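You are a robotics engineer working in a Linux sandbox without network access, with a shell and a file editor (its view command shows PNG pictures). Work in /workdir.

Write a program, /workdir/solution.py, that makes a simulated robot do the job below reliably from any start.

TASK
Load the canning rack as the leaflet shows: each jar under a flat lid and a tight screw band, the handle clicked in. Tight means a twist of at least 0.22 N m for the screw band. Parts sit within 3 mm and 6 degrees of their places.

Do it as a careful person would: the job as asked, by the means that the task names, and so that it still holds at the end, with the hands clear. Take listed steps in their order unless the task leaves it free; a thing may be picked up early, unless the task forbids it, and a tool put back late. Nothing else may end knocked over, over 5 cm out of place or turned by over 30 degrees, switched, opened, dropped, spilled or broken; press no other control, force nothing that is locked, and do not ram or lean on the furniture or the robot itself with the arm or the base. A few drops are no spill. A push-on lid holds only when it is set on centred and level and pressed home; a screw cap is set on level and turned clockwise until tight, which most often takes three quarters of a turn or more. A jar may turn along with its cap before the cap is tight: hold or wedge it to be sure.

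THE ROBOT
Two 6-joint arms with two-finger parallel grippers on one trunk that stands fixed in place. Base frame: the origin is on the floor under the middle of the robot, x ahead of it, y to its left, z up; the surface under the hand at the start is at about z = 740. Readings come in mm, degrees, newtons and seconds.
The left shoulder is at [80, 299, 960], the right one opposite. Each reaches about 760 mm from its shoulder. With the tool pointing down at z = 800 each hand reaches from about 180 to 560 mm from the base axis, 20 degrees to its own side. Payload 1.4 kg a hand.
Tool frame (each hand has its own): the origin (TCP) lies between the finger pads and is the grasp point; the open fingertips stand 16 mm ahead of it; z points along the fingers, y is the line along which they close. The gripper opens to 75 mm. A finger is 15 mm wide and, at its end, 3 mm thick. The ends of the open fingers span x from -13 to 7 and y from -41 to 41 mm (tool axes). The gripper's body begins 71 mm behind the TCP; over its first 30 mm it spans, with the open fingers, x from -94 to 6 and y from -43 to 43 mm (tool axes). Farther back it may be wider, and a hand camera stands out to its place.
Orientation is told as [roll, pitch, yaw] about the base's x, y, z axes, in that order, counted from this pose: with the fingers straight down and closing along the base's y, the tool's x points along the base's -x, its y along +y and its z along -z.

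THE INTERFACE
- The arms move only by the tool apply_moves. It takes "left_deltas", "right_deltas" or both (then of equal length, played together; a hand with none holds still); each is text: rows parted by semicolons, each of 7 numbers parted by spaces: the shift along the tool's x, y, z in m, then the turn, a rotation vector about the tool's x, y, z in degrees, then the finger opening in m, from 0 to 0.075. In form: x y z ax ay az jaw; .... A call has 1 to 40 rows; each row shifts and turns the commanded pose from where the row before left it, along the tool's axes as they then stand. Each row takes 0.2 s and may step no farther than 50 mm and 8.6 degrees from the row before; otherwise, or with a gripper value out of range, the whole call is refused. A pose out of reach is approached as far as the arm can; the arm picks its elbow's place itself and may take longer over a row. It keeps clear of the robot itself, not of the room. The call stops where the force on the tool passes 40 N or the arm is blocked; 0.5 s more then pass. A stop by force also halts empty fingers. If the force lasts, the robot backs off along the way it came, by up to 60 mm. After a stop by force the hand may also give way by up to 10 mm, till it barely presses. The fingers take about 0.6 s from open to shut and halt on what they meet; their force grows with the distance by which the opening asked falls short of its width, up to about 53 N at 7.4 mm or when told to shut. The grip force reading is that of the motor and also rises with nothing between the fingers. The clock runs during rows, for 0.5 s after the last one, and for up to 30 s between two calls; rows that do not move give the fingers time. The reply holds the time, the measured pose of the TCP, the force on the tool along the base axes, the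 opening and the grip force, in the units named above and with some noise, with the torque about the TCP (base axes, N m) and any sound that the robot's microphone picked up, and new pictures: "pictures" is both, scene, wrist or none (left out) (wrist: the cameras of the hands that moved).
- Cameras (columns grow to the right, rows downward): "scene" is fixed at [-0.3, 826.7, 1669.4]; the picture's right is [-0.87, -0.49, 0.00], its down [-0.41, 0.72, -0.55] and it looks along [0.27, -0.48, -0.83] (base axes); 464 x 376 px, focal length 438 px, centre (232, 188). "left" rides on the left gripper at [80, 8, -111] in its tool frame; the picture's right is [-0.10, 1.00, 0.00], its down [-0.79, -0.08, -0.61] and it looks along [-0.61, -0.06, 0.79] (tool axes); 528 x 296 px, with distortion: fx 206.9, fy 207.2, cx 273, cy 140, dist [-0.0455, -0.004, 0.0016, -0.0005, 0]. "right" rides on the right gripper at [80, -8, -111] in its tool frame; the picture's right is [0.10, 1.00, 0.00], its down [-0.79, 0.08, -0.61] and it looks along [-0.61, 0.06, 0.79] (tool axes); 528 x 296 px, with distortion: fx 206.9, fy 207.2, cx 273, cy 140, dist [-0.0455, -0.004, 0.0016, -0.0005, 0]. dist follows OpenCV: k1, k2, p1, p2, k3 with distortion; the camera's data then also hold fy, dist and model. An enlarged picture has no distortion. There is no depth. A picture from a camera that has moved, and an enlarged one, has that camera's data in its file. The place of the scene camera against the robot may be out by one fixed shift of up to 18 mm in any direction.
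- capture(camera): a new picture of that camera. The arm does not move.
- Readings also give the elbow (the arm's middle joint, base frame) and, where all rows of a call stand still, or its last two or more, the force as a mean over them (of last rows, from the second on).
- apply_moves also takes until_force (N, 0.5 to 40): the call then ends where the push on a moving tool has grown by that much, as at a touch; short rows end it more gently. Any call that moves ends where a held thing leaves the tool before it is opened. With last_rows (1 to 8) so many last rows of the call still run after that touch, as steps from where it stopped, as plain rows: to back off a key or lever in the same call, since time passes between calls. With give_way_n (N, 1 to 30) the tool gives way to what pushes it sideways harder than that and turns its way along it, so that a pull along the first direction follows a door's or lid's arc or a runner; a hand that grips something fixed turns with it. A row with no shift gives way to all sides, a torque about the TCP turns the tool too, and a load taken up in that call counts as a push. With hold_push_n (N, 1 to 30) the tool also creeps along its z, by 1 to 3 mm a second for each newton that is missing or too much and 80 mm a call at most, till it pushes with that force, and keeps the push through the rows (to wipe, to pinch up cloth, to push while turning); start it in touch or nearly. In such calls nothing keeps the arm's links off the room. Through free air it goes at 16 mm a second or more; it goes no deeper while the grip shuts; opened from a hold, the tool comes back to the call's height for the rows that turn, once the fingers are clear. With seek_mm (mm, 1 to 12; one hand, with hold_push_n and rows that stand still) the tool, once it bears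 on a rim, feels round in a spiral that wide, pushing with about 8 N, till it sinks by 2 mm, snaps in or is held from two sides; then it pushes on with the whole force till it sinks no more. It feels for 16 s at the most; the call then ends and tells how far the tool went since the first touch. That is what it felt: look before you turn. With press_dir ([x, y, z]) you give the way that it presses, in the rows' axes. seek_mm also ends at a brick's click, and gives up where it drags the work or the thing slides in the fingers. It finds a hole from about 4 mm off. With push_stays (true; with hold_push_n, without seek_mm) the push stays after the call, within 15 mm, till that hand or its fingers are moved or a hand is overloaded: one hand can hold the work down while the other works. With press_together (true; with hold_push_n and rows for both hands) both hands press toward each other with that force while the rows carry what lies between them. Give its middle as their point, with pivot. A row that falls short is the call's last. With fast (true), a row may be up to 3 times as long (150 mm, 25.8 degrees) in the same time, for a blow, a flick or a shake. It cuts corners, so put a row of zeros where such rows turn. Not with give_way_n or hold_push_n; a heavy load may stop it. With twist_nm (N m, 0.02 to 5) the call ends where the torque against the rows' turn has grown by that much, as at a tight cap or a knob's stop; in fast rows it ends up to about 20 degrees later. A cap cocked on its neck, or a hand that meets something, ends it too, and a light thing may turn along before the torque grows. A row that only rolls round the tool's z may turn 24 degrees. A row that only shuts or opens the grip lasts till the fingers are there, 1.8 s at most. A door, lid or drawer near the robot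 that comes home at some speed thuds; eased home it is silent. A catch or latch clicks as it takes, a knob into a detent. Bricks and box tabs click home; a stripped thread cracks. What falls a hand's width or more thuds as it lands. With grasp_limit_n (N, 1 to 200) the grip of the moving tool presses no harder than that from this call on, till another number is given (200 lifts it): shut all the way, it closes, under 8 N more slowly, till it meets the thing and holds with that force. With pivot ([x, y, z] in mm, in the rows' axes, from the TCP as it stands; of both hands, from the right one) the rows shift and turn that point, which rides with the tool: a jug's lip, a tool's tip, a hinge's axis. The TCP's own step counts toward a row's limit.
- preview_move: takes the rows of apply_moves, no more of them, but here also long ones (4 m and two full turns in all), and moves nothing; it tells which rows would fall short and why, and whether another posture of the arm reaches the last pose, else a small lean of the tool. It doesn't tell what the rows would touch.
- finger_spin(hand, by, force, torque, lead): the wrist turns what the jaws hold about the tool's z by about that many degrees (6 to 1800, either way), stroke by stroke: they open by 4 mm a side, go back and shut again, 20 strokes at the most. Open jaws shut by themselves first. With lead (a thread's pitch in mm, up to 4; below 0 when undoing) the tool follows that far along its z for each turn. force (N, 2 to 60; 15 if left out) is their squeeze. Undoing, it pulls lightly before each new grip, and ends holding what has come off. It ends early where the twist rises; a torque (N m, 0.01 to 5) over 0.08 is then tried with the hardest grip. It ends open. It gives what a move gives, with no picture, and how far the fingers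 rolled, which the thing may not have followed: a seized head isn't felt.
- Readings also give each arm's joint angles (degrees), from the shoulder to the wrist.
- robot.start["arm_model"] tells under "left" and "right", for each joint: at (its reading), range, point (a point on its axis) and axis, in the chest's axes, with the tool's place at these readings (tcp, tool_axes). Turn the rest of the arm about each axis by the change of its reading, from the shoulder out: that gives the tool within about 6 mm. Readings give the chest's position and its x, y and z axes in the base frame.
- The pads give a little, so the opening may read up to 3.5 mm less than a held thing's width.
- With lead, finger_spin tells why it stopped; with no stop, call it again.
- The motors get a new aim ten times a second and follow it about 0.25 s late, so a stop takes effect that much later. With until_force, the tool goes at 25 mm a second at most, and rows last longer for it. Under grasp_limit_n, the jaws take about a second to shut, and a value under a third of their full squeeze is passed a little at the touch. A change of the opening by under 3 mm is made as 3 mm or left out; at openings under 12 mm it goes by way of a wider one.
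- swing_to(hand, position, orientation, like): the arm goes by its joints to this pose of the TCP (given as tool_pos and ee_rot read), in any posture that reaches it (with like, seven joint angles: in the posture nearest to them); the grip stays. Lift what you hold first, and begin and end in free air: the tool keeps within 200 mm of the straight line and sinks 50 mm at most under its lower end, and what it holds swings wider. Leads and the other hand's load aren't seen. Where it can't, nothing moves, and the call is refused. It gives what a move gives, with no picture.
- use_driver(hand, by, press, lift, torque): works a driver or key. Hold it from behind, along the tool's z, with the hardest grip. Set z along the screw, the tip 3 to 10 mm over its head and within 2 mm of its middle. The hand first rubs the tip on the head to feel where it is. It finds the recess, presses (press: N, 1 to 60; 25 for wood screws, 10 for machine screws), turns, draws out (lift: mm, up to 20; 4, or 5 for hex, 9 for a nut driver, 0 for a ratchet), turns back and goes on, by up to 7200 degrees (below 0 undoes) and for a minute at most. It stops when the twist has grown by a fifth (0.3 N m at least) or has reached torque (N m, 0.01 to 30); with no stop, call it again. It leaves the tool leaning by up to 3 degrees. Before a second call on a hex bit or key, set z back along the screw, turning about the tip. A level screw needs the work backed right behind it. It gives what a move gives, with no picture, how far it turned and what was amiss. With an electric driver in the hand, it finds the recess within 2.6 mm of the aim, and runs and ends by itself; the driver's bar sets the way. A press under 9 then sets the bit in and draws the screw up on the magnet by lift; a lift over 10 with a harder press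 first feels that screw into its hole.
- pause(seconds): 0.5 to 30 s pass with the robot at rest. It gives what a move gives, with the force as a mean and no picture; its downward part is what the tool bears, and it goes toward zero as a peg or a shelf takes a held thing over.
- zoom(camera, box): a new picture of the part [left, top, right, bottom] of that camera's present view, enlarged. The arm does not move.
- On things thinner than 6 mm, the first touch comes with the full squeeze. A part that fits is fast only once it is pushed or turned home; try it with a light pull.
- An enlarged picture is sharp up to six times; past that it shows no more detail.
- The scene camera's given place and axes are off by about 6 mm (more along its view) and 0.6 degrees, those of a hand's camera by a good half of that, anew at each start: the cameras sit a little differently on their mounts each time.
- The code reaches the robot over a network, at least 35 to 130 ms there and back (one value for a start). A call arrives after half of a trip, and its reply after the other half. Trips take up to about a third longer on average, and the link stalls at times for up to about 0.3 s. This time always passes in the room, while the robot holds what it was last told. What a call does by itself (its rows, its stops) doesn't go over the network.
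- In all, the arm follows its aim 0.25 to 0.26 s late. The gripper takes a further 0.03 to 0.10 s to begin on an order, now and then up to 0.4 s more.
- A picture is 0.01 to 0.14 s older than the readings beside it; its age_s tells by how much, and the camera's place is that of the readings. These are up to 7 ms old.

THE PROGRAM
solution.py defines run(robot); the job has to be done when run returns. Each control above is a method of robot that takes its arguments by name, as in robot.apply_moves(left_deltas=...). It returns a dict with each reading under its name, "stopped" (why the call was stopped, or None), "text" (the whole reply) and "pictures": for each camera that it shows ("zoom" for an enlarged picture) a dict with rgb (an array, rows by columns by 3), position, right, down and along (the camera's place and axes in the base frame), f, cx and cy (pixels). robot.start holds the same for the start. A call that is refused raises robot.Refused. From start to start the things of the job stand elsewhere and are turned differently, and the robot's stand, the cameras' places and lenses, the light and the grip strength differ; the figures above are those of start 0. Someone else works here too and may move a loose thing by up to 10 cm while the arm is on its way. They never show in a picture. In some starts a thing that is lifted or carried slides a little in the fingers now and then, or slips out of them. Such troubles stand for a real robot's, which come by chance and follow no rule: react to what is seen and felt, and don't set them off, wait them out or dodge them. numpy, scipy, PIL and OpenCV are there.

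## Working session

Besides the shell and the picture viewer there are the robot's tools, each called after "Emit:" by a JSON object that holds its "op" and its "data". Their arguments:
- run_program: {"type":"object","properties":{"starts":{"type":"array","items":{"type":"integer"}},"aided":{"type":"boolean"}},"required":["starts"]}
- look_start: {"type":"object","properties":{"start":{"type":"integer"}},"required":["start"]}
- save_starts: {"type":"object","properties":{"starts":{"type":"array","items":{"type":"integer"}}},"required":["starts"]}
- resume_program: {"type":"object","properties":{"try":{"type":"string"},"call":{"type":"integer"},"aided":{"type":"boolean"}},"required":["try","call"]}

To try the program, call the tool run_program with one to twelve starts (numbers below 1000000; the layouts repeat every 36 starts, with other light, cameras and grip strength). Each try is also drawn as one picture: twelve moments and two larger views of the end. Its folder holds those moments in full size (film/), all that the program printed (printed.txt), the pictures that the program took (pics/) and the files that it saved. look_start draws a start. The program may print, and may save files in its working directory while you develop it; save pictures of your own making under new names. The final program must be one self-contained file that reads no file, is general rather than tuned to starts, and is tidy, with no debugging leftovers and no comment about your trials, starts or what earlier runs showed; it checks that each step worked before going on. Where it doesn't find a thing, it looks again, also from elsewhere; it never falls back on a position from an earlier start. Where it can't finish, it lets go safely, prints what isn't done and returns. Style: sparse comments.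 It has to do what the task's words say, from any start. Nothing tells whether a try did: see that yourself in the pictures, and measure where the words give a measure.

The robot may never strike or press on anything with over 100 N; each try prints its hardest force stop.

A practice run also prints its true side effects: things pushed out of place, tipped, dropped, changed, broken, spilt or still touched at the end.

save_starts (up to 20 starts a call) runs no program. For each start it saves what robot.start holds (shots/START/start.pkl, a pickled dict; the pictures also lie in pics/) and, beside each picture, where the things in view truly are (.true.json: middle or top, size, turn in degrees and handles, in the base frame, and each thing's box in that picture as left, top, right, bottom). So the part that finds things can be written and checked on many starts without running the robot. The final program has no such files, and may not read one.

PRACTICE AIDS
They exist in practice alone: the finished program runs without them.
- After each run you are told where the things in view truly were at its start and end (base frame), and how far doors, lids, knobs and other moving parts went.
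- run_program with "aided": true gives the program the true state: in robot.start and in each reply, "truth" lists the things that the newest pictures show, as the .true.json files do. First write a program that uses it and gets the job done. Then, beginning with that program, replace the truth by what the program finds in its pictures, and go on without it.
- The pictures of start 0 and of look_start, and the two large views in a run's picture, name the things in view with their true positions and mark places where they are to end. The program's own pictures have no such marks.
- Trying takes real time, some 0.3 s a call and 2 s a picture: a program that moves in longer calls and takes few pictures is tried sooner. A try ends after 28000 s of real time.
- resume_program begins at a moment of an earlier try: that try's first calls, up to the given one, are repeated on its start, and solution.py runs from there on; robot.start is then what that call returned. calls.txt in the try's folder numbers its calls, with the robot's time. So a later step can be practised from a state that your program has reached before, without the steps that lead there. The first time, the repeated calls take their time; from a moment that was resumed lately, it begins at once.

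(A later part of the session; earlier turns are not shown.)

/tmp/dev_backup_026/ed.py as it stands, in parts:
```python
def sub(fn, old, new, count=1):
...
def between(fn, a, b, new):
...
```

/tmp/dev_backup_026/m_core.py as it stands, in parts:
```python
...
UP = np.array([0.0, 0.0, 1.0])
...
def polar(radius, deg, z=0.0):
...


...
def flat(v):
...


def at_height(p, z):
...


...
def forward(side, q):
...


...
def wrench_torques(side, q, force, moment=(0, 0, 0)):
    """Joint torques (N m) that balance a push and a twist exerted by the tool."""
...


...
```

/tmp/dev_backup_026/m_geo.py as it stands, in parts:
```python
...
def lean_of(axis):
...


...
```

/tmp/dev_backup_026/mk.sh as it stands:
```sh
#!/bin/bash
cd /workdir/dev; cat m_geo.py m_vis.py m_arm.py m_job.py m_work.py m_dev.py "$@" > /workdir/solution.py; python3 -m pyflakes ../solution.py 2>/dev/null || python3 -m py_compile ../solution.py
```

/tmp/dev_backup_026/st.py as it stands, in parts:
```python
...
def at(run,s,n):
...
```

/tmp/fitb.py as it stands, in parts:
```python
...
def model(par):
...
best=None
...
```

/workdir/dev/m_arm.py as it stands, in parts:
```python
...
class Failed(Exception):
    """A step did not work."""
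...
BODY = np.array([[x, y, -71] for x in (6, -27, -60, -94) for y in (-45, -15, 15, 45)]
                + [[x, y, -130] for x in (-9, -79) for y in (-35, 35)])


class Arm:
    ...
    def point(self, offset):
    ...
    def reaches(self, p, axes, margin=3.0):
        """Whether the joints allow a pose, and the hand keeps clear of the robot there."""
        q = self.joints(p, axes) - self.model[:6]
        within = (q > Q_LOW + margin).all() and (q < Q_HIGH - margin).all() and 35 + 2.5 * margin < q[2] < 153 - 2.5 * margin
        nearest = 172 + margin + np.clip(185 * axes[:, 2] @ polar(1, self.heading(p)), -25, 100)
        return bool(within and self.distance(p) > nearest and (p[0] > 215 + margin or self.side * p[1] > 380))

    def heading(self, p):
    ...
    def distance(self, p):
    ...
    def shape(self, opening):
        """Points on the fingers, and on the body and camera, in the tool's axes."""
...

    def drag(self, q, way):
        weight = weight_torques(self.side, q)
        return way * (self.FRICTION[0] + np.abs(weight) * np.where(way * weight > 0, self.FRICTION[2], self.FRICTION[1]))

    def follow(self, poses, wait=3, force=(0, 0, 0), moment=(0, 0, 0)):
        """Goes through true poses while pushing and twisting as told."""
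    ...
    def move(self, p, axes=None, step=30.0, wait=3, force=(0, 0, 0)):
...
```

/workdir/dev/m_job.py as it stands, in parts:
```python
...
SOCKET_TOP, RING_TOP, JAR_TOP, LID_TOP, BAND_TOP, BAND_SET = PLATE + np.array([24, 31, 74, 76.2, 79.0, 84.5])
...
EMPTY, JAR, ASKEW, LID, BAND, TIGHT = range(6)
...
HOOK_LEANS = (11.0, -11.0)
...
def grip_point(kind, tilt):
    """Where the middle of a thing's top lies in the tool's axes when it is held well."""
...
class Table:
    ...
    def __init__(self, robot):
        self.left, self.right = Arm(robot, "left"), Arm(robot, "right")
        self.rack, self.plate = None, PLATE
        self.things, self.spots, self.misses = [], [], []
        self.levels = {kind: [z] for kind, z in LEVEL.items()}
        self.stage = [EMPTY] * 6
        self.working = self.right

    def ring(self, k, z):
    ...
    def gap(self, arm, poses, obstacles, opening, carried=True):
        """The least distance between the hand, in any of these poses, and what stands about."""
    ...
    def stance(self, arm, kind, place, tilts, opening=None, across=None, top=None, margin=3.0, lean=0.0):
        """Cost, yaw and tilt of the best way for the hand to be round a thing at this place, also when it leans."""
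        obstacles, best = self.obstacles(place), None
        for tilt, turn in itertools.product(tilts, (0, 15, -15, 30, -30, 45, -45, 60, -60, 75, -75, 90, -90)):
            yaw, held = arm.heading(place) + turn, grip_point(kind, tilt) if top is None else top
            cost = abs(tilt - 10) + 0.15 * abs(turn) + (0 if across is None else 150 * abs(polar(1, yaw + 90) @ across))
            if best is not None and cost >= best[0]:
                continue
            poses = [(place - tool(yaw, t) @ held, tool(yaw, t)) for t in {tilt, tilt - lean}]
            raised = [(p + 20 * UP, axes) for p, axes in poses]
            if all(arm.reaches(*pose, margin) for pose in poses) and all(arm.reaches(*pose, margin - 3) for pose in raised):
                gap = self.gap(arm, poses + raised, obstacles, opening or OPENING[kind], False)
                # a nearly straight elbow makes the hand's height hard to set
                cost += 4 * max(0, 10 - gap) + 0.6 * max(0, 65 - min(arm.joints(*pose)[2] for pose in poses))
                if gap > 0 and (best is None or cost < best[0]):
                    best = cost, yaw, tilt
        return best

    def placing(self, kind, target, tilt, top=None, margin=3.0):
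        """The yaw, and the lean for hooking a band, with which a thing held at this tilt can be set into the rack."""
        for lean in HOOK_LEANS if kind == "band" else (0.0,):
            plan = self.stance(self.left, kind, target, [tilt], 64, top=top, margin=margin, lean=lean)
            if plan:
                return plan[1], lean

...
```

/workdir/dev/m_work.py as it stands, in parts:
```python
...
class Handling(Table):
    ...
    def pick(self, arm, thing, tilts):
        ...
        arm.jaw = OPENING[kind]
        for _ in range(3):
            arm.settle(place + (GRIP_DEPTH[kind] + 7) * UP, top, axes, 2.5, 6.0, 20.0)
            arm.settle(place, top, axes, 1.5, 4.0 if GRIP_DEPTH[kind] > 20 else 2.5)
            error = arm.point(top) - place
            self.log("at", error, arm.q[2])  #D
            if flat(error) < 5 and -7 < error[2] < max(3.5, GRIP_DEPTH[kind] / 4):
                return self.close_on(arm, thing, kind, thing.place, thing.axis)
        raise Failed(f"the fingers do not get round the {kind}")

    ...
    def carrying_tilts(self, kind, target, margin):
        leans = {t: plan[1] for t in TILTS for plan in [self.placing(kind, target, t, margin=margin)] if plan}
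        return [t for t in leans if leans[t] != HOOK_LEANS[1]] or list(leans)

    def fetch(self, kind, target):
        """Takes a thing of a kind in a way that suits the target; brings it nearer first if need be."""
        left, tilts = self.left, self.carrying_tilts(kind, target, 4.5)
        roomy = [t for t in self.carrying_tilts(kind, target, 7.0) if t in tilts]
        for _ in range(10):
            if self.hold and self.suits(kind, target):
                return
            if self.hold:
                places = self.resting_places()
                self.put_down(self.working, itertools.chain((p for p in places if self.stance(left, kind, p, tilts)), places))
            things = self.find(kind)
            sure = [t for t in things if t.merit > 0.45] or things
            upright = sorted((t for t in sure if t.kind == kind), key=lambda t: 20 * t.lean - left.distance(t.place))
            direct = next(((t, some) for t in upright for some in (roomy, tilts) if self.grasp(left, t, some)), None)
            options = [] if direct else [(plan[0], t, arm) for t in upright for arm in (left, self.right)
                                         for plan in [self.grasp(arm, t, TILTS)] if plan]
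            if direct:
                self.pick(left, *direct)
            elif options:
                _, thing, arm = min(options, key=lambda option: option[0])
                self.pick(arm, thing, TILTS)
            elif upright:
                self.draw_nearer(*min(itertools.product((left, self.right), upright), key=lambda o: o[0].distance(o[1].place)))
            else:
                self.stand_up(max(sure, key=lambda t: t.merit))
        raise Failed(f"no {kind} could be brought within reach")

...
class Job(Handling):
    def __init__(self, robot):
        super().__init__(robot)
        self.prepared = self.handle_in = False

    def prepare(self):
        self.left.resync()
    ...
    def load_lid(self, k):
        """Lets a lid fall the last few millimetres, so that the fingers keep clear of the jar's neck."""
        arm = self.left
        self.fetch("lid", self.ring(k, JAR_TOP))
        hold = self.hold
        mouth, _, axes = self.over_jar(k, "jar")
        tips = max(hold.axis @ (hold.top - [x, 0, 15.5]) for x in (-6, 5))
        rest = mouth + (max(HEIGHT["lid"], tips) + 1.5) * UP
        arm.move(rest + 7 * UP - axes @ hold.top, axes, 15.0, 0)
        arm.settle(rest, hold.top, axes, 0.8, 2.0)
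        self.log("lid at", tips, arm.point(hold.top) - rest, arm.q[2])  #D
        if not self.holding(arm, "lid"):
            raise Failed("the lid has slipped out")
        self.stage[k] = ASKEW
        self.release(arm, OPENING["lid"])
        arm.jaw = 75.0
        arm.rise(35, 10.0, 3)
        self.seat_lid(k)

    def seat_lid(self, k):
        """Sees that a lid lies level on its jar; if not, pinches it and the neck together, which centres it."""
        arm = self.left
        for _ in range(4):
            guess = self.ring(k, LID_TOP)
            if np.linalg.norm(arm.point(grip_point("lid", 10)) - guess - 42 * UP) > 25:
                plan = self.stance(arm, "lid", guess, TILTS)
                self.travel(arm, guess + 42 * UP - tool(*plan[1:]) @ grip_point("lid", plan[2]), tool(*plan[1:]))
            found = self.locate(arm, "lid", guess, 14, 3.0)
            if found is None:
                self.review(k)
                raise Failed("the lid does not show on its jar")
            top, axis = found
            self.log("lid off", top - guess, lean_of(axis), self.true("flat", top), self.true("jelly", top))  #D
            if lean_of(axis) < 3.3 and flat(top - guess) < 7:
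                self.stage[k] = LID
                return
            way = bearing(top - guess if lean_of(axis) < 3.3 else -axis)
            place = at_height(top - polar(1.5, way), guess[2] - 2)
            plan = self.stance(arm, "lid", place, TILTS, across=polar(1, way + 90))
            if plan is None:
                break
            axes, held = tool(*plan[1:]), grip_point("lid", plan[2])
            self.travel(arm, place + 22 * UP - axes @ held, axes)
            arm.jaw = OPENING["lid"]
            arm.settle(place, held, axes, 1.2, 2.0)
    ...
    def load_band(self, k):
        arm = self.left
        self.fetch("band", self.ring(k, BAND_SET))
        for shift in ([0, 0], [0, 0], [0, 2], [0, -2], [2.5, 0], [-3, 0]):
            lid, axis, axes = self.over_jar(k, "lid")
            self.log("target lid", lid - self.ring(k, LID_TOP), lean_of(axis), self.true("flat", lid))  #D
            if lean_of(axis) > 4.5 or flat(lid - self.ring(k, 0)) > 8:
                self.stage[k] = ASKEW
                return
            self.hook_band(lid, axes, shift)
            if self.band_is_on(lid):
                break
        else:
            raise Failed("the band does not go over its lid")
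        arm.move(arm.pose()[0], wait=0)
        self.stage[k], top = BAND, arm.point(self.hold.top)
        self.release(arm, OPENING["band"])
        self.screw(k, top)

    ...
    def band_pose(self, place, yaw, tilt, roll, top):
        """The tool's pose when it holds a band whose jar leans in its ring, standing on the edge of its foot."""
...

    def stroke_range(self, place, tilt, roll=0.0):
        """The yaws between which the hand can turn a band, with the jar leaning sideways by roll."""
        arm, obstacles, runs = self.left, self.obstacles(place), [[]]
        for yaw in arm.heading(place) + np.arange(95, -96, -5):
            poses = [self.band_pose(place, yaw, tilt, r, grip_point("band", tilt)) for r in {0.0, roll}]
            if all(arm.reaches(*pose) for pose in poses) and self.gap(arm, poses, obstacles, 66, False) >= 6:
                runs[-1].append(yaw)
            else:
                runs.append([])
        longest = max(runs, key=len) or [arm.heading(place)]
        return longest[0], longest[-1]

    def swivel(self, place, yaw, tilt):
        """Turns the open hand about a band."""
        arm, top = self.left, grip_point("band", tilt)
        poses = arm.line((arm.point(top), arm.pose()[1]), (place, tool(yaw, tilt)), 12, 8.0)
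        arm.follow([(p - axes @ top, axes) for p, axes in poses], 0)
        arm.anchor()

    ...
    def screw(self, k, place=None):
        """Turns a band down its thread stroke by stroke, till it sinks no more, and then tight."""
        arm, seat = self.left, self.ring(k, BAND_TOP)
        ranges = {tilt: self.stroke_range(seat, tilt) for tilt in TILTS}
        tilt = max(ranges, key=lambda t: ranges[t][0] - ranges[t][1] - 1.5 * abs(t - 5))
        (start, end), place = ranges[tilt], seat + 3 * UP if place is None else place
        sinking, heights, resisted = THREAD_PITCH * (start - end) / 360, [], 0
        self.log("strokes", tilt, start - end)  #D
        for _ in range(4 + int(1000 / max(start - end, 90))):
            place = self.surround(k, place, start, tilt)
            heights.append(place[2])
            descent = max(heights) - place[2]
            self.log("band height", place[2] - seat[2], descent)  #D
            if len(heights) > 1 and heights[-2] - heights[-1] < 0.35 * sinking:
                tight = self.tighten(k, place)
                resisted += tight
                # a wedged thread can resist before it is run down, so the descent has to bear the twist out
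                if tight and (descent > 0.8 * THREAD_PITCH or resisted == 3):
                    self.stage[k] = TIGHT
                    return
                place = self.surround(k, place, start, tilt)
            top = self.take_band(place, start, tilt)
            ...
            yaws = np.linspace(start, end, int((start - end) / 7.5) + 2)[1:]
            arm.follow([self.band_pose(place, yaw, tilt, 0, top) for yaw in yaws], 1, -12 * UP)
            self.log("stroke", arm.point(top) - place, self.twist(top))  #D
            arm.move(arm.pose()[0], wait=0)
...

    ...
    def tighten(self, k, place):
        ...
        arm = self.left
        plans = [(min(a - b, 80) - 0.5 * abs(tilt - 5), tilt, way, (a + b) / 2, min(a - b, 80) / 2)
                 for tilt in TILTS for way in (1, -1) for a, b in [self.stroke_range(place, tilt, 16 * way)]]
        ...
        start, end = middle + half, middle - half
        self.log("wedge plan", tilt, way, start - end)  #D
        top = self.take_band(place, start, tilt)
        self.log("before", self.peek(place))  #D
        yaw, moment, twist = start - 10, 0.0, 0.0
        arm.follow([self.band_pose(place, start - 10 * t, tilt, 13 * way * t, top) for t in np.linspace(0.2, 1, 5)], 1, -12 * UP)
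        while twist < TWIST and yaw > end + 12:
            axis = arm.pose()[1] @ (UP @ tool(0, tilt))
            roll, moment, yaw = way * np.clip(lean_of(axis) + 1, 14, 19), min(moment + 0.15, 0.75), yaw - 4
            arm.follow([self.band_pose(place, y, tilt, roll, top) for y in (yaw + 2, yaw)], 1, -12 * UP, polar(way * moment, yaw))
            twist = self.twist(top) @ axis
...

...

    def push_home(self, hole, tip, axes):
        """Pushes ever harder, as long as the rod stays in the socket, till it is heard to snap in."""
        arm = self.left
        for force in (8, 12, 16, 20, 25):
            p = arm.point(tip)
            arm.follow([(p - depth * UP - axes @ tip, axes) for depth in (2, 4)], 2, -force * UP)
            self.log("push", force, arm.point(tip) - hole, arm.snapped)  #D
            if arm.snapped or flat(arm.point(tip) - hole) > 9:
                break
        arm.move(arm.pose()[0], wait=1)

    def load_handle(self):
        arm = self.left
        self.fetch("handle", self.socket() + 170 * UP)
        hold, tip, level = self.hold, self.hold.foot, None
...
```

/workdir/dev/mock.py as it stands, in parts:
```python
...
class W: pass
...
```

```bash
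cd /workdir/dev; cat ed.py | head -30; cat > /tmp/e1.py <<'E'
import sys; sys.path.insert(0,'/workdir/dev')
from ed import *
sub('m_arm.py','''        return bool(within and self.distance(p) > nearest and (p[0] > 215 + margin or self.side * p[1] > 380))
''','''        return bool(within and self.distance(p) > nearest and (p[0] > 350 or self.clears_stand(q, margin)))

    def clears_stand(self, q, margin):
        p, axes = forward(self.side, q)
        points = p + np.concatenate(self.shape(68.0)) @ axes.T
        return ((points * [1, self.side, 1] - STAND_CORNER).max(1) > margin).all()
''')
sub('m_arm.py','''                + [[x, y, -130] for x in (-9, -79) for y in (-35, 35)])
''','''                + [[x, y, -130] for x in (-9, -79) for y in (-35, 35)])
STAND_CORNER = np.array([176.0, 470.0, 858.0])
''')
sub('m_arm.py','''    def drag(self, q, way):''','''    def push(self, force):
        """A downward push, cut to what the arm can give without taking itself to be blocked."""
        give = forward(self.side, self.q + wrench_torques(self.side, self.q, -UP) / self.STIFFNESS)[0] - self.read[0]
        return -min(force, 68 / np.linalg.norm(give)) * UP

    def drag(self, q, way):''')
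sub('m_job.py','''        self.things, self.spots, self.misses = [], [], []
''','''        self.things, self.spots, self.misses, self.awkward = [], [], [], []
''')
sub('m_job.py','''            if best is not None and cost >= best[0]:
''','''            cost += 30 * sum(flat(place - p) < 15 and abs(yaw - y) < 20 and abs(tilt - t) < 8 for p, y, t in self.awkward)
            if best is not None and cost >= best[0]:
''')
sub('m_work.py','''        raise Failed(f"the fingers do not get round the {kind}")''','''        self.awkward.append((place, *plan[1:]))
        raise Failed(f"the fingers do not get round the {kind}")''')
# lids
sub('m_work.py','''        self.seat_lid(k)

    def seat_lid(self, k):''','''        self.seat_lid(k, 2.2)

    def seat_lid(self, k, first_limit=0.0):''')
sub('m_work.py','''        for _ in range(4):
            guess = self.ring(k, LID_TOP)''','''        for limit in (first_limit, 2.3, 2.8, 3.3, 3.3):
            guess = self.ring(k, LID_TOP)''')
sub('m_work.py','''            if lean_of(axis) < 3.3 and flat(top - guess) < 7:''','''            if lean_of(axis) < limit and flat(top - guess) < 7:''')
sub('m_work.py','''top - guess if lean_of(axis) < 3.3 else -axis''','''top - guess if lean_of(axis) < 2 else -axis''')
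sub('m_work.py','''            if lean_of(axis) > 4.5 or flat(lid - self.ring(k, 0)) > 8:
                self.stage[k] = ASKEW
''','''            if lean_of(axis) > 4.4 + self.reseated[k] or flat(lid - self.ring(k, 0)) > 8:
                self.stage[k] = ASKEW
                self.reseated[k] += 1
''')
sub('m_work.py','''        self.prepared = self.handle_in = False
''','''        self.prepared = self.handle_in = False
        self.reseated = [0] * 6
''')
# strokes and wedge
between('m_work.py','    def stroke_range(','    def swivel(','''    def stroke_range(self, place, tilt, roll, margin):
        """The yaws between which the hand can turn a band, also with the jar leaning sideways by roll."""
        arm, obstacles, runs = self.left, self.obstacles(place), [[]]

        def clear(yaw, roll):
            pose = self.band_pose(place, yaw, tilt, roll, grip_point("band", tilt))
            return arm.reaches(*pose, margin) and self.gap(arm, [pose], obstacles, 55 if roll else 66, False) >= 3 + margin

        for yaw in arm.heading(place) + np.arange(95, -96, -5):
            if all(clear(yaw, r) for r in {0.0, roll}):
                runs[-1].append(yaw)
            else:
                runs.append([])
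        longest = max(runs, key=len) or [arm.heading(place)]
        return longest[0], longest[-1]

    def stroke_plan(self, place, rolls, longest, tilt_cost):
        """Tilt, roll, and first and last yaw of the best stroke; the margins shrink where there is little room."""
        for margin in (3.0, 1.0, -1.0):
            plans = [(min(a - b, longest), tilt, roll, (a + b) / 2)
                     for tilt in TILTS for roll in rolls for a, b in [self.stroke_range(place, tilt, roll, margin)]]
            span, tilt, roll, middle = max(plans, key=lambda plan: (plan[0] > 40, plan[0] - tilt_cost * abs(plan[1] - 5)))
            if span > 40:
                break
        return tilt, roll, middle + span / 2, middle - span / 2

''')
sub('m_work.py','''        ranges = {tilt: self.stroke_range(seat, tilt) for tilt in TILTS}
        tilt = max(ranges, key=lambda t: ranges[t][0] - ranges[t][1] - 1.5 * abs(t - 5))
        (start, end), place = ranges[tilt], seat + 3 * UP if place is None else place
''','''        tilt, _, start, end = self.stroke_plan(seat, [0.0], 190, 1.5)
        place = seat + 3 * UP if place is None else place
''')
sub('m_work.py','''4 + int(1000 / max(start - end, 90))''','''4 + int(1000 / max(start - end, 45))''')
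sub('m_work.py','''for yaw in yaws], 1, -12 * UP)''','''for yaw in yaws], 1, arm.push(12))''')
between('m_work.py','''        plans = [(min(a - b, 80) - 0.5''','''        self.log("wedge plan"''','''        tilt, roll, start, end = self.stroke_plan(place, [16.0, -16.0], 80, 0.5)
        way, step = np.sign(roll), np.clip((start - end - 22) / 9, 2, 4)
''')
sub('m_work.py','''        yaw, moment, twist = start - 10, 0.0, 0.0
        arm.follow([self.band_pose(place, start - 10 * t, tilt, 13 * way * t, top) for t in np.linspace(0.2, 1, 5)], 1, -12 * UP)
''','''        yaw, moment, twist, push = start - 10, 0.0, 0.0, arm.push(12)
        arm.follow([self.band_pose(place, start - 10 * t, tilt, 13 * way * t, top) for t in np.linspace(0.2, 1, 5)], 1, push)
''')
sub('m_work.py','''min(moment + 0.15, 0.75), yaw - 4
            arm.follow([self.band_pose(place, y, tilt, roll, top) for y in (yaw + 2, yaw)], 1, -12 * UP, polar(way * moment, yaw))''','''min(moment + 0.15, 0.75), yaw - step
            arm.follow([self.band_pose(place, y, tilt, roll, top) for y in (yaw + step / 2, yaw)], 1, push, polar(way * moment, yaw))''')
between('m_work.py','    def push_home(','    def load_handle(','''    def push_home(self, hole, tip, axes):
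        """Lets the rod down to the socket's catch, then pushes ever harder till it is heard to snap in."""
        arm = self.left
        spot = at_height((arm.point(tip) + hole) / 2, hole[2])
        arm.move(spot - 20 * UP - axes @ tip, axes, 4.0, 2, -2 * UP)
        self.log("down", arm.point(tip) - hole, arm.snapped)  #D
        for force in (7, 11, 14, 17, 21, 26):
            if arm.snapped or flat(arm.point(tip) - hole) > 20:
                break
            arm.follow([(spot - depth * UP - axes @ tip, axes) for depth in (22, 23)], 2, -force * UP)
            self.log("push", force, arm.point(tip) - hole, arm.snapped)  #D
        arm.move(at_height(spot, arm.point(tip)[2]) - axes @ tip, axes, wait=1)

''')
E
python3 /tmp/e1.py && ./mk.sh && cat mock.py
```

```text
def sub(fn, old, new, count=1):
    s=open(fn).read(); assert s.count(old)==count, (fn, old[:60], s.count(old)); open(fn,'w').write(s.replace(old,new))
def between(fn, a, b, new):
    s=open(fn).read(); assert s.count(a)==1,(a,s.count(a)); i=s.index(a); j=s.index(b,i); open(fn,'w').write(s[:i]+new+s[j:])
"""Kinematic stand-in for the robot with perfect eyes: catches logic and reach errors."""
import sys,os,json,glob,pickle,io,time
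import numpy as np
os.makedirs('/tmp/mock',exist_ok=True); os.chdir('/tmp/mock')
exec(compile(open('/workdir/solution.py').read(),'/workdir/solution.py','exec'))
class W: pass
_sag=Arm.sag
Arm.sag=lambda self,q,force=(0,0,0),moment=(0,0,0): _sag(self,q,force if self.load==0.7 else (0,0,0))
def layout(s):
    T={}
    for f in glob.glob(f'/workdir/shots/{s}/pics/*.true.json'):
        d=json.load(open(f)); d=d if isinstance(d,list) else d.get('things',d)
        for t in d: T[t['name'],tuple(t['centre'])]=t
    rng=np.random.default_rng(s); W.things=[]
    for t in T.values():
        c=np.array(t['centre'],float)
        if 'rack' in t['name']: W.rack=np.r_[c[:2],t['yaw']%60]
        elif 'jelly' in t['name']: W.things.append(dict(kind='jar',top=c+(37*UP if t['tilt']<30 else [0,37,0]),axis=UP if t['tilt']<30 else np.array([0,1.,0])))
        elif 'lid' in t['name']: W.things.append(dict(kind='lid',top=c+2.3*UP,axis=UP))
        elif 'band' in t['name']: W.things.append(dict(kind='band',top=c+7*UP,axis=UP))
    lids=np.mean([t['top'] for t in W.things if t['kind']=='lid'],0); jars=np.mean([t['top'] for t in W.things if t['kind']=='jar'],0)
    for kind,n,c,z,sp in (('band',3,lids+[210,0,0],764,(70,110,0)),('handle',1,jars+[130,-110,0],911,(40,30,0))):
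        while n:
            p=at_height(c,z)+rng.uniform(-1,1,3)*sp
            if min(flat(p-t['top']) for t in W.things)>(60 if kind=='band' else 62-rng.random()*10): W.things.append(dict(kind=kind,top=p,axis=UP)); n-=1
class Robot:
    class Refused(Exception): pass
    def __init__(s,n):
        s.start=pickle.load(open(f'/workdir/shots/{n}/start.pkl','rb')); s.clock=0; s.calls=0; s.held=None
        s.arms={h:Arm(s,h) for h in SIDE}
        for a in s.arms.values(): a.tw=0
    def reply(s,**k):
        r=dict(stopped=None,text='',clock=s.clock,pictures={},**k)
        for h,a in s.arms.items():
            p,x=forward(a.side,a.q); r[h+'_tool_pos']=p; r[h+'_ee_rot']=Rotation.from_matrix(x@DOWN).as_euler('xyz',degrees=True)
            r[h+'_grip_width']=a.width; r[h+'_force']=np.zeros(3); r[h+'_torque']=np.array([0,0,.6*(abs(x[2,1])>.2)]); r[h+'_joint angles']=[0]*7
        if s.held and s.held[0]['kind']=='handle' and s.held[0]['top'][2]<925 and flat(s.held[0]['top'][:2]-W.rack[:2])<9: r['text']='heard: snap'
        return r
    def swing_to(s,hand,position,orientation,like):
        s.arms[hand].command=np.array(position),Rotation.from_euler('xyz',orientation,degrees=True).as_matrix()@DOWN; return s.reply()
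    def apply_moves(s,pictures,**k):
        h='left' if 'left_deltas' in k else 'right'; a=s.arms[h]; s.calls+=1; s.clock+=.6
        for row in k[h+'_deltas'].split(';'):
            v=np.array(row.split(),float); p,x=a.command; a.command=p+x@v[:3]*1000,x@rot(v[3:6]); s.clock+=.2
            assert np.linalg.norm(v[:3])<=.05 and np.linalg.norm(v[3:6])<=8.6
            load=(s.held is not None and s.held[0]['kind']=='jar')*2.5; a.load=load; c=inverse(a.side,*a.command)-a.sag(a.q); old=a.pose()[1]
            a.q=np.clip(a.q,c-a.drag(a.q,1)*1.1,c-a.drag(a.q,-1)*1.1); p,x=a.pose(); W.qs.append(np.r_[a.q,s.calls,a.side])
            if s.held and s.held[3]==h:
                t=s.held[0]
                if 'thread' in t: t['thread']+=max(0,-rotvec(x@old.T)[2]); t['top'][2]=BAND_TOP+max(0,5-t['thread']/100)
                else: t['top'],t['axis']=p+x@s.held[1],x@s.held[2]
            if v[6]==0 and a.width==0:
                tip=p+x@[0,0,15.5]
                for t in W.things:
                    if t['kind']=='band' and tip[2]<t['top'][2] and 12<flat(t['top']-tip)<25: d=(tip-t['top'])*[1,1,0]; t['top']+=d*(1-12/flat(d))
            if v[6]==0 and a.width>60:
                near=[t for t in W.things if np.linalg.norm(t['top']-t['axis']*min(GRIP_DEPTH[t['kind']]-8,30)-p)<(32 if t["kind"]=="jar" else 22)]
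                t=max(near,key=lambda t:t['top'][2]) if near else None
                a.width=np.mean(GRIP_WIDTH[t['kind']]) if t else 0; s.held=t and (t,(t['top']-p)@x,t['axis']@x,h)
            elif v[6]>0:
                if s.held and s.held[3]==h:
                    t=s.held[0]; s.held=None; inrack=flat(t['top'][:2]-W.rack[:2])<110
                    if t['kind']!='handle':
                        if t['axis'][2]>.8: t['axis']=UP; t['top'][2]={'jar':JAR_TOP,'lid':LID_TOP,'band':t['top'][2] if 'thread' in t else BAND_TOP+5}[t['kind']] if inrack else {'jar':824,'lid':772,'band':764}[t['kind']]
                        else: t['top'][2]=778
                    if inrack and t['kind']=='band':
                        t.setdefault('thread',0); t['top'][:2]=min((u['top'] for u in W.things if u['kind']=='jar'),key=lambda q:flat(q-t['top']))[:2]
                a.width=v[6]*1000
        return s.reply()
    def capture(s,camera): s.clock+=.1; return dict(pictures={camera:s.start['pictures'][camera]})
    def zoom(s,camera,box): s.clock+=.1; return dict(pictures={'zoom':s.start['pictures'][camera]})
def near(kind,g,within,lying=False):
    c=[t for t in W.things if t['kind']==kind and (t['axis'][2]<.5)==lying and np.linalg.norm((t['top']-37*t['axis']*lying-g)*[1,1,.5])<within+6]
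    return c[0] if c else None
def measure(view,kind,g,within=12,depth=6,axes=None):
    t=near(kind,g,within); return (t['top'].copy(),levelling(t['axis']).T,1.) if t else (g,np.eye(3),0.)
def coloured_like(*a): return True
def measure_knob(view,g,within=12,depth=4):
    t=near('handle',g,within); return (1.,t['top'].copy()) if t else (0.,g)
def measure_lying(view,g,within=12):
    t=near('jar',g,within,True); return (1.,t['top']-37*t['axis'],bearing(t['axis'])) if t else (0.,g,0)
def vis(view,kind,allowed,lying=False): return [t for t in W.things if t['kind']==kind and (t['axis'][2]<.5)==lying and allowed(t['top']) and view.free(view.project(t['top'])) and flat(t['top']-view.p)<350]
def find_round(view,kind,z,allowed): return [(.8,t['top'].copy()) for t in vis(view,kind,allowed)]
def find_knob(view,allowed): return find_round(view,'handle',0,allowed)
def find_lying(view,allowed): return [(.8,t['top']-37*t['axis'],bearing(t['axis'])) for t in vis(view,'jar',allowed,True)]
def track_rack(view,rack,within,turn): return W.rack,PLATE,15
def measure_socket(view,g): return at_height(W.rack,SOCKET_TOP)
def measure_rod(view,tip,axis): return tip,1.
def cal(self): self.rack=W.rack.copy()
def calr(self): self.search(RIGHT_VIEWS[:4],('lid','band'),lambda:False)
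Table.calibrate_left,Table.calibrate_right=cal,calr
for n in map(int,sys.argv[1:]):
    layout(n); W.qs=[]; r=Robot(n); t=time.time()
    if 'LOG' in globals(): LOG.write(f'######## {n}\n')
    run(r)
    print(n,'clock %.0f calls %d cpu %.0f'%(r.clock,r.calls,time.time()-t),'in rack',[int(sum(t['kind']==k and flat(t['top'][:2]-W.rack[:2])<95 for t in W.things)) for k in ('jar','lid','band','handle')],'elbow',np.array(W.qs)[np.array(W.qs)[:,2].argmax()].round(),np.array(W.qs)[:,2].min().round(),flush=True)
```

```bash
cd /workdir/dev; python3 - <<'E'
from ed import *
sub('mock.py',"    lids=np.mean(","    if 'RACK' in os.environ: W.rack=np.array(os.environ['RACK'].split(','),float)\n    for t in W.things: t['top'][0]+=float(os.environ.get('DX',0))\n    lids=np.mean(")
E
(python3 mock.py 3 17 2 7 13 > /tmp/m1.txt 2>&1 &) ; DX=-14 python3 mock.py 3 2>&1 | tail -3; grep -E "pick .* lid|TROUBLE" /tmp/mock/notes.txt | head; sleep 20; cat /tmp/m1.txt
```

```text
3 clock 883 calls 449 cpu 9 in rack [6, 6, 6, 1] elbow [-33.  13. 130.  26.  90.  -0.  72.   1.] 43.0
138 155s pick left lid [302.0 -150.0 772.3] (7.64 -61.73 15)
153 173s pick left lid [302.0 -60.0 772.3] (0.00 -56.09 10)
168 190s pick left lid [302.0 30.0 772.3] (4.50 -18.13 10)
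183 205s pick left lid [218.0 30.0 772.3] (9.50 -29.66 5)
201 224s pick left lid [218.0 -150.0 772.3] (15.52 -25.65 5)
216 240s pick left lid [218.0 -60.0 772.3] (11.75 -21.30 5)
3 clock 881 calls 449 cpu 9 in rack [6, 6, 6, 1] elbow [  1.  15. 129.  25.  90.  -0.  78.   1.] 44.0
17 clock 869 calls 443 cpu 10 in rack [6, 6, 6, 1] elbow [-11.   3. 136.  41.  95.  88. 390.   1.] 44.0
2 clock 1024 calls 587 cpu 9 in rack [6, 6, 6, 1] elbow [  8.  -5. 132.  14.  90.  -0.  21.   1.] 36.0
```

```bash
cd /workdir/dev; sleep 15; cat /tmp/m1.txt; DX=-14 python3 mock.py 3 2>&1 | tail -3; grep -E "pick .* lid|TROUBLE" /tmp/mock/notes.txt | head -8;  for r in 585,190,48 595,190,48 330,190,20 325,300,0; do echo RACK $r; s=12; [ ${r:0:1} = 3 ] && s=13; RACK=$r python3 mock.py $s 2>&1 | tail -3; grep -E "TROUBLE|strokes|wedge plan" /tmp/mock/notes.txt | cut -d' ' -f3- | tr '\n' ';' | cut -c1-600; echo; done
```

```text
3 clock 881 calls 449 cpu 9 in rack [6, 6, 6, 1] elbow [  1.  15. 129.  25.  90.  -0.  78.   1.] 44.0
17 clock 869 calls 443 cpu 10 in rack [6, 6, 6, 1] elbow [-11.   3. 136.  41.  95.  88. 390.   1.] 44.0
2 clock 1024 calls 587 cpu 9 in rack [6, 6, 6, 1] elbow [  8.  -5. 132.  14.  90.  -0.  21.   1.] 36.0
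7 clock 980 calls 516 cpu 10 in rack [6, 6, 6, 1] elbow [ 13.  -9. 141.   7.  83.  62. 427.  -1.] 41.0
13 clock 917 calls 462 cpu 10 in rack [6, 6, 6, 1] elbow [ 24.  -7. 144.  31. 101.  46. 407.   1.] 43.0
3 clock 883 calls 449 cpu 10 in rack [6, 6, 6, 1] elbow [-33.  13. 130.  26.  90.  -0.  72.   1.] 43.0
138 156s pick left lid [288.0 -150.0 772.3] (5.56 -63.13 15)
153 173s pick left lid [288.0 -60.0 772.3] (0.00 -57.65 10)
168 190s pick left lid [288.0 30.0 772.3] (9.50 -19.82 5)
183 206s pick left lid [204.0 30.0 772.3] (14.00 -1.93 5)
201 224s pick left lid [204.0 -150.0 772.3] (14.86 -12.26 5)
216 241s pick left lid [204.0 -60.0 772.3] (14.00 -8.20 5)
RACK 585,190,48
Not done, as no band could be brought within reach. Still left: 6 bands to screw tight, the handle to click in.
12 clock 1401 calls 1114 cpu 31 in rack [6, 6, 0, 0] elbow [ 12.  -5. 132.  14.  90.   0.  21.   1.] 40.0
TROUBLE no band could be brought within reach;TROUBLE no band could be brought within reach;TROUBLE no band could be brought within reach;TROUBLE no band could be brought within reach;TROUBLE no band could be brought within reach;TROUBLE no band could be brought within reach;TROUBLE no band could be brought within reach;TROUBLE no band could be brought within reach;

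RACK 595,190,48
Not done, as no band could be brought within reach. Still left: 6 bands to screw tight, the handle to click in.
12 clock 1389 calls 1104 cpu 29 in rack [6, 6, 0, 0] elbow [ 12.  -7. 136.  10.  90.   0.  21.   1.] 43.0
TROUBLE no band could be brought within reach;TROUBLE no band could be brought within reach;TROUBLE no band could be brought within reach;TROUBLE no band could be brought within reach;TROUBLE no band could be brought within reach;TROUBLE no band could be brought within reach;TROUBLE no band could be brought within reach;TROUBLE no band could be brought within reach;

RACK 330,190,20
13 clock 916 calls 467 cpu 10 in rack [6, 6, 6, 1] elbow [ 17.  -8. 145.  32. 101.  46. 409.   1.] 43.0
strokes 5 190.00;wedge plan 5 1.00 80.00;strokes 5 190.00;wedge plan 5 1.00 80.00;strokes 5 190.00;wedge plan 5 1.00 80.00;strokes 5 190.00;wedge plan 5 1.00 80.00;strokes 5 190.00;wedge plan 5 1.00 80.00;strokes 5 190.00;wedge plan 5 1.00 80.00;

RACK 325,300,0
Not done, as no jar is to be seen. Still left: 1 jars to load, 6 lids to set on, 6 bands to screw tight, the handle to click in.
13 clock 571 calls 281 cpu 5 in rack [5, 0, 0, 0] elbow [ 18.  11. 135.  28.  90.  -0.  70.   1.] 52.0
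TROUBLE no jar is to be seen;TROUBLE no jar is to be seen;TROUBLE no jar is to be seen;TROUBLE no jar is to be seen;TROUBLE no jar is to be seen;TROUBLE no jar is to be seen;TROUBLE no jar is to be seen;TROUBLE no jar is to be seen;
```

```bash
cd /workdir/dev; cat > /tmp/far.py <<'E'
import sys; sys.path.insert(0,'/workdir/dev')
from st import *
for run,s,n in ((27,2,304),(27,7,309),(27,12,400)):
  job=at(run,s,n); job.awkward=[]; arm=job.left; print('model',arm.model[:6],arm.model[24:27])
  job.things=[]
  for d in (595,605,615,625,635):
    job.rack=np.r_[(arm.base+polar(d-85,-10))[:2],-10]; job.stage=[2]*6
    out=[]
    for kind,z in (('jar',JAR_TOP),('lid',JAR_TOP),('band',BAND_SET)):
        t=job.ring(0,z)
        out.append(kind+' '+' | '.join(' '.join(f"{tl}{'-' if p[1]<0 else ''}" for tl in TILTS for p in [job.placing(kind,t,tl,margin=m)] if p) for m in (4.5,3,0)))
    print(d,'  ;; '.join(out))
    print('     strokes',job.stroke_plan(job.ring(0,BAND_TOP),[0.0],190,1.5),job.stroke_plan(job.ring(0,BAND_TOP),[16.0,-16],80,.5))
E
python3 /tmp/far.py 2>&1 | sed 's/np.float64(\([-0-9]*\)\.[0-9]*)/\1/g'
```

```text
model [-0.05  0.07 -0.63  2.43 -0.91  0.83] [ 7.48  3.52 -6.17]
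595 jar 30 34 38 41 44 46 | 30 34 38 41 44 46 | 30 34 38 41 44 46  ;; lid 30 34 38 41 44 46 | 30 34 38 41 44 46 | 30 34 38 41 44 46  ;; band 30- 34- 41 44 46 | 30- 34- 38- 41 44 46 | 30- 34- 38 41 44 46
     strokes (41, 0.0, 40, -60) (41, 16.0, 15, -60)
605 jar 34 41 44 46 | 30 34 41 44 46 | 30 34 38 41 44 46  ;; lid 34 38 41 44 46 | 34 38 41 44 46 | 30 34 38 41 44 46  ;; band 34- 44 46 | 34- 41- 44 46 | 30- 34- 38- 41 44 46
     strokes (41, 0.0, 35, -55) (41, 16.0, 10, -55)
615 jar 34 44 46 | 34 44 46 | 34 41 44 46  ;; lid 34 38 41 44 46 | 34 38 41 44 46 | 34 38 41 44 46  ;; band 46 | 34- 44 46 | 34- 41- 44 46
     strokes (41, 0.0, 30, -50) (41, 16.0, 5, -50)
625 jar  | 46 | 34 44 46  ;; lid 38 41 44 | 38 41 44 | 34 38 41 44 46  ;; band  | 46 | 34- 46
     strokes (41, 0.0, 25, -45) (41, 16.0, 0, -45)
635 jar  |  | 46  ;; lid 41 44 | 38 41 44 | 38 41 44  ;; band  |  | 
     strokes (41, 0.0, 15, -35) (44, 16.0, 5, -50)
model [-0.   -0.27 -0.52 -0.44 -1.45 -3.57] [-3.06  0.36 -1.02]
595 jar 34 41 44 46 | 30 34 38 41 44 46 | 30 34 38 41 44 46  ;; lid 34 38 41 44 46 | 34 38 41 44 46 | 30 34 38 41 44 46  ;; band 34- 38- 41- 44 46 | 34- 38- 41- 44 46 | 30- 34- 38- 41 44 46
     strokes (44, 0.0, 40, -60) (41, 16.0, 10, -55)
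605 jar 34 44 46 | 34 44 46 | 30 34 41 44 46  ;; lid 34 38 41 44 46 | 34 38 41 44 46 | 34 38 41 44 46  ;; band 34- 38- 46 | 34- 38- 44 46 | 34- 38- 41- 44 46
     strokes (44, 0.0, 35, -55) (41, 16.0, 5, -50)
615 jar  | 34 46 | 34 44 46  ;; lid 38 41 44 46 | 38 41 44 46 | 34 38 41 44 46  ;; band 38- | 38- 46 | 34- 38- 44- 46
     strokes (44, 0.0, 30, -50) (41, 16.0, 0, -45)
625 jar  |  | 46  ;; lid 38 41 44 46 | 38 41 44 46 | 38 41 44 46  ;; band  |  | 38-
     strokes (44, 0.0, 25, -45) (44, 16.0, 5, -45)
635 jar  |  |   ;; lid 41 44 46 | 41 44 46 | 38 41 44 46  ;; band  |  | 
     strokes (44, 0.0, 15, -40) (44, 16.0, 5, -45)
model [ 0.1  -0.84  0.68  0.01  3.16  1.26] [ 3.76 -6.97 -2.24]
595 jar 30 34 | 30 34 | 30 34 46  ;; lid 30 34 38 41 44 | 30 34 38 41 44 | 30 34 38 41 44  ;; band 34- 41 44 46 | 30- 34- 41 44 46 | 30- 34- 41 44 46
     strokes (41, 0.0, 40, -60) (38, 16.0, 10, -55)
605 jar 34 | 34 | 30 34  ;; lid 34 38 41 44 | 34 38 41 44 | 30 34 38 41 44  ;; band 34- 44 46 | 34- 44 46 | 30- 34- 41 44 46
     strokes (41, 0.0, 35, -55) (38, -16, 30, -25)
615 jar 34 | 34 | 34  ;; lid 38 41 44 | 34 38 41 44 | 34 38 41 44  ;; band 46 | 34- 46 | 34- 44 46
     strokes (41, 0.0, 30, -45) (41, 16.0, 10, -50)
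625 jar  |  | 34  ;; lid 38 41 44 | 38 41 44 | 34 38 41 44  ;; band  |  | 34- 46
     strokes (41, 0.0, 20, -40) (41, 16.0, 5, -45)
635 jar  |  |   ;; lid 41 44 | 38 41 44 | 38 41 44  ;; band  |  | 
     strokes (41, 0.0, 15, -35) (41, 16.0, 0, -40)
```

```bash
cd /workdir/dev; cat > /tmp/e2.py <<'E'
import sys; sys.path.insert(0,'/workdir/dev')
from ed import *
sub('m_job.py','''    def placing(self, kind, target, tilt, top=None, margin=3.0):''','''    def placing(self, kind, target, tilt, top=None, margins=(3.0, 0.0, -3.0)):''')
sub('m_job.py','''        for lean in HOOK_LEANS if kind == "band" else (0.0,):
''','''        for margin, lean in itertools.product(margins, HOOK_LEANS if kind == "band" else (0.0,)):
''')
sub('m_work.py','''self.placing(kind, target, t, margin=margin)''','''self.placing(kind, target, t, margins=[margin])''')
sub('m_work.py','''        left, tilts = self.left, self.carrying_tilts(kind, target, 4.5)
''','''        left, tilts = self.left, next(filter(None, (self.carrying_tilts(kind, target, m) for m in (4.5, 2.0, -1.0))), [])
''')
E
python3 /tmp/e2.py; ./mk.sh; for r in 585,190,48 595,190,48; do echo RACK $r; s=12; RACK=$r python3 mock.py $s 2>&1 | tail -3; grep -E "TROUBLE|strokes|wedge plan|hook" /tmp/mock/notes.txt | cut -d' ' -f3- | tr '\n' ';' | cut -c1-900; echo; done
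```

```text
RACK 585,190,48
12 clock 1148 calls 658 cpu 10 in rack [6, 6, 6, 1] elbow [ 14. -10. 144.   2.  83.  62. 489.  -1.] 34.0
hook 0.00 46.08 [0.65 0.21 -0.58] 33.64;strokes 41 60.00;wedge plan 44 1.00 60.00;hook 0.00 44.07 [-0.19 -1.01 -0.78] 56.28;strokes 38 85.00;wedge plan 41 -1.00 75.00;hook 0.00 41.08 [-0.17 -1.01 -0.77] 47.51;strokes 38 100.00;wedge plan 41 1.00 75.00;hook 0.00 25.08 [-0.38 -1.02 -1.17] 53.78;strokes 10 160.00;wedge plan 15 1.00 80.00;hook 0.00 25.08 [-0.39 -1.02 -1.18] 54.06;strokes 10 190.00;wedge plan 10 1.00 80.00;hook 0.00 15.10 [-0.47 -1.02 -1.40] 56.19;strokes 5 190.00;wedge plan 5 1.00 80.00;

RACK 595,190,48
12 clock 1131 calls 656 cpu 10 in rack [6, 6, 6, 1] elbow [ 14. -10. 144.   2.  83.  62. 481.  -1.] 33.0
hook 180.00 38.09 [0.97 1.13 -0.61] 67.06;strokes 41 50.00;wedge plan 44 1.00 50.00;hook 0.00 46.08 [-0.17 -1.01 -0.73] 55.88;strokes 38 75.00;wedge plan 41 -1.00 70.00;hook 0.00 44.07 [-0.16 -1.01 -0.71] 50.66;strokes 41 100.00;wedge plan 41 1.00 75.00;hook 0.00 25.08 [-0.38 -1.02 -1.11] 46.68;strokes 15 145.00;wedge plan 20 1.00 80.00;hook 0.00 25.08 [-0.38 -1.02 -1.11] 47.45;strokes 20 170.00;wedge plan 15 1.00 80.00;hook 0.00 15.10 [-0.44 -1.02 -1.35] 50.05;strokes 5 190.00;wedge plan 5 1.00 80.00;
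```

```bash
cd /workdir/dev; mkdir -p old/s031; cp m_*.py old/s031/; cat mk.sh; ./mk.sh; python3 mock.py 0 4 18 2>&1 | tail -3
```

```text
#!/bin/bash
cd /workdir/dev; cat m_geo.py m_vis.py m_arm.py m_job.py m_work.py m_dev.py "$@" > /workdir/solution.py; python3 -m pyflakes ../solution.py 2>/dev/null || python3 -m py_compile ../solution.py
0 clock 876 calls 444 cpu 9 in rack [6, 6, 6, 1] elbow [-12.  13. 139.  -8.  90.  -0.  54.   1.] 43.0
4 clock 973 calls 497 cpu 12 in rack [6, 6, 6, 1] elbow [ 38.  24. 138. -21.  90.  -0. 425.  -1.] 43.0
18 clock 1167 calls 661 cpu 12 in rack [6, 6, 6, 1] elbow [ 10.  10. 141. -19.  90.   0. 464.   1.] 42.0
```

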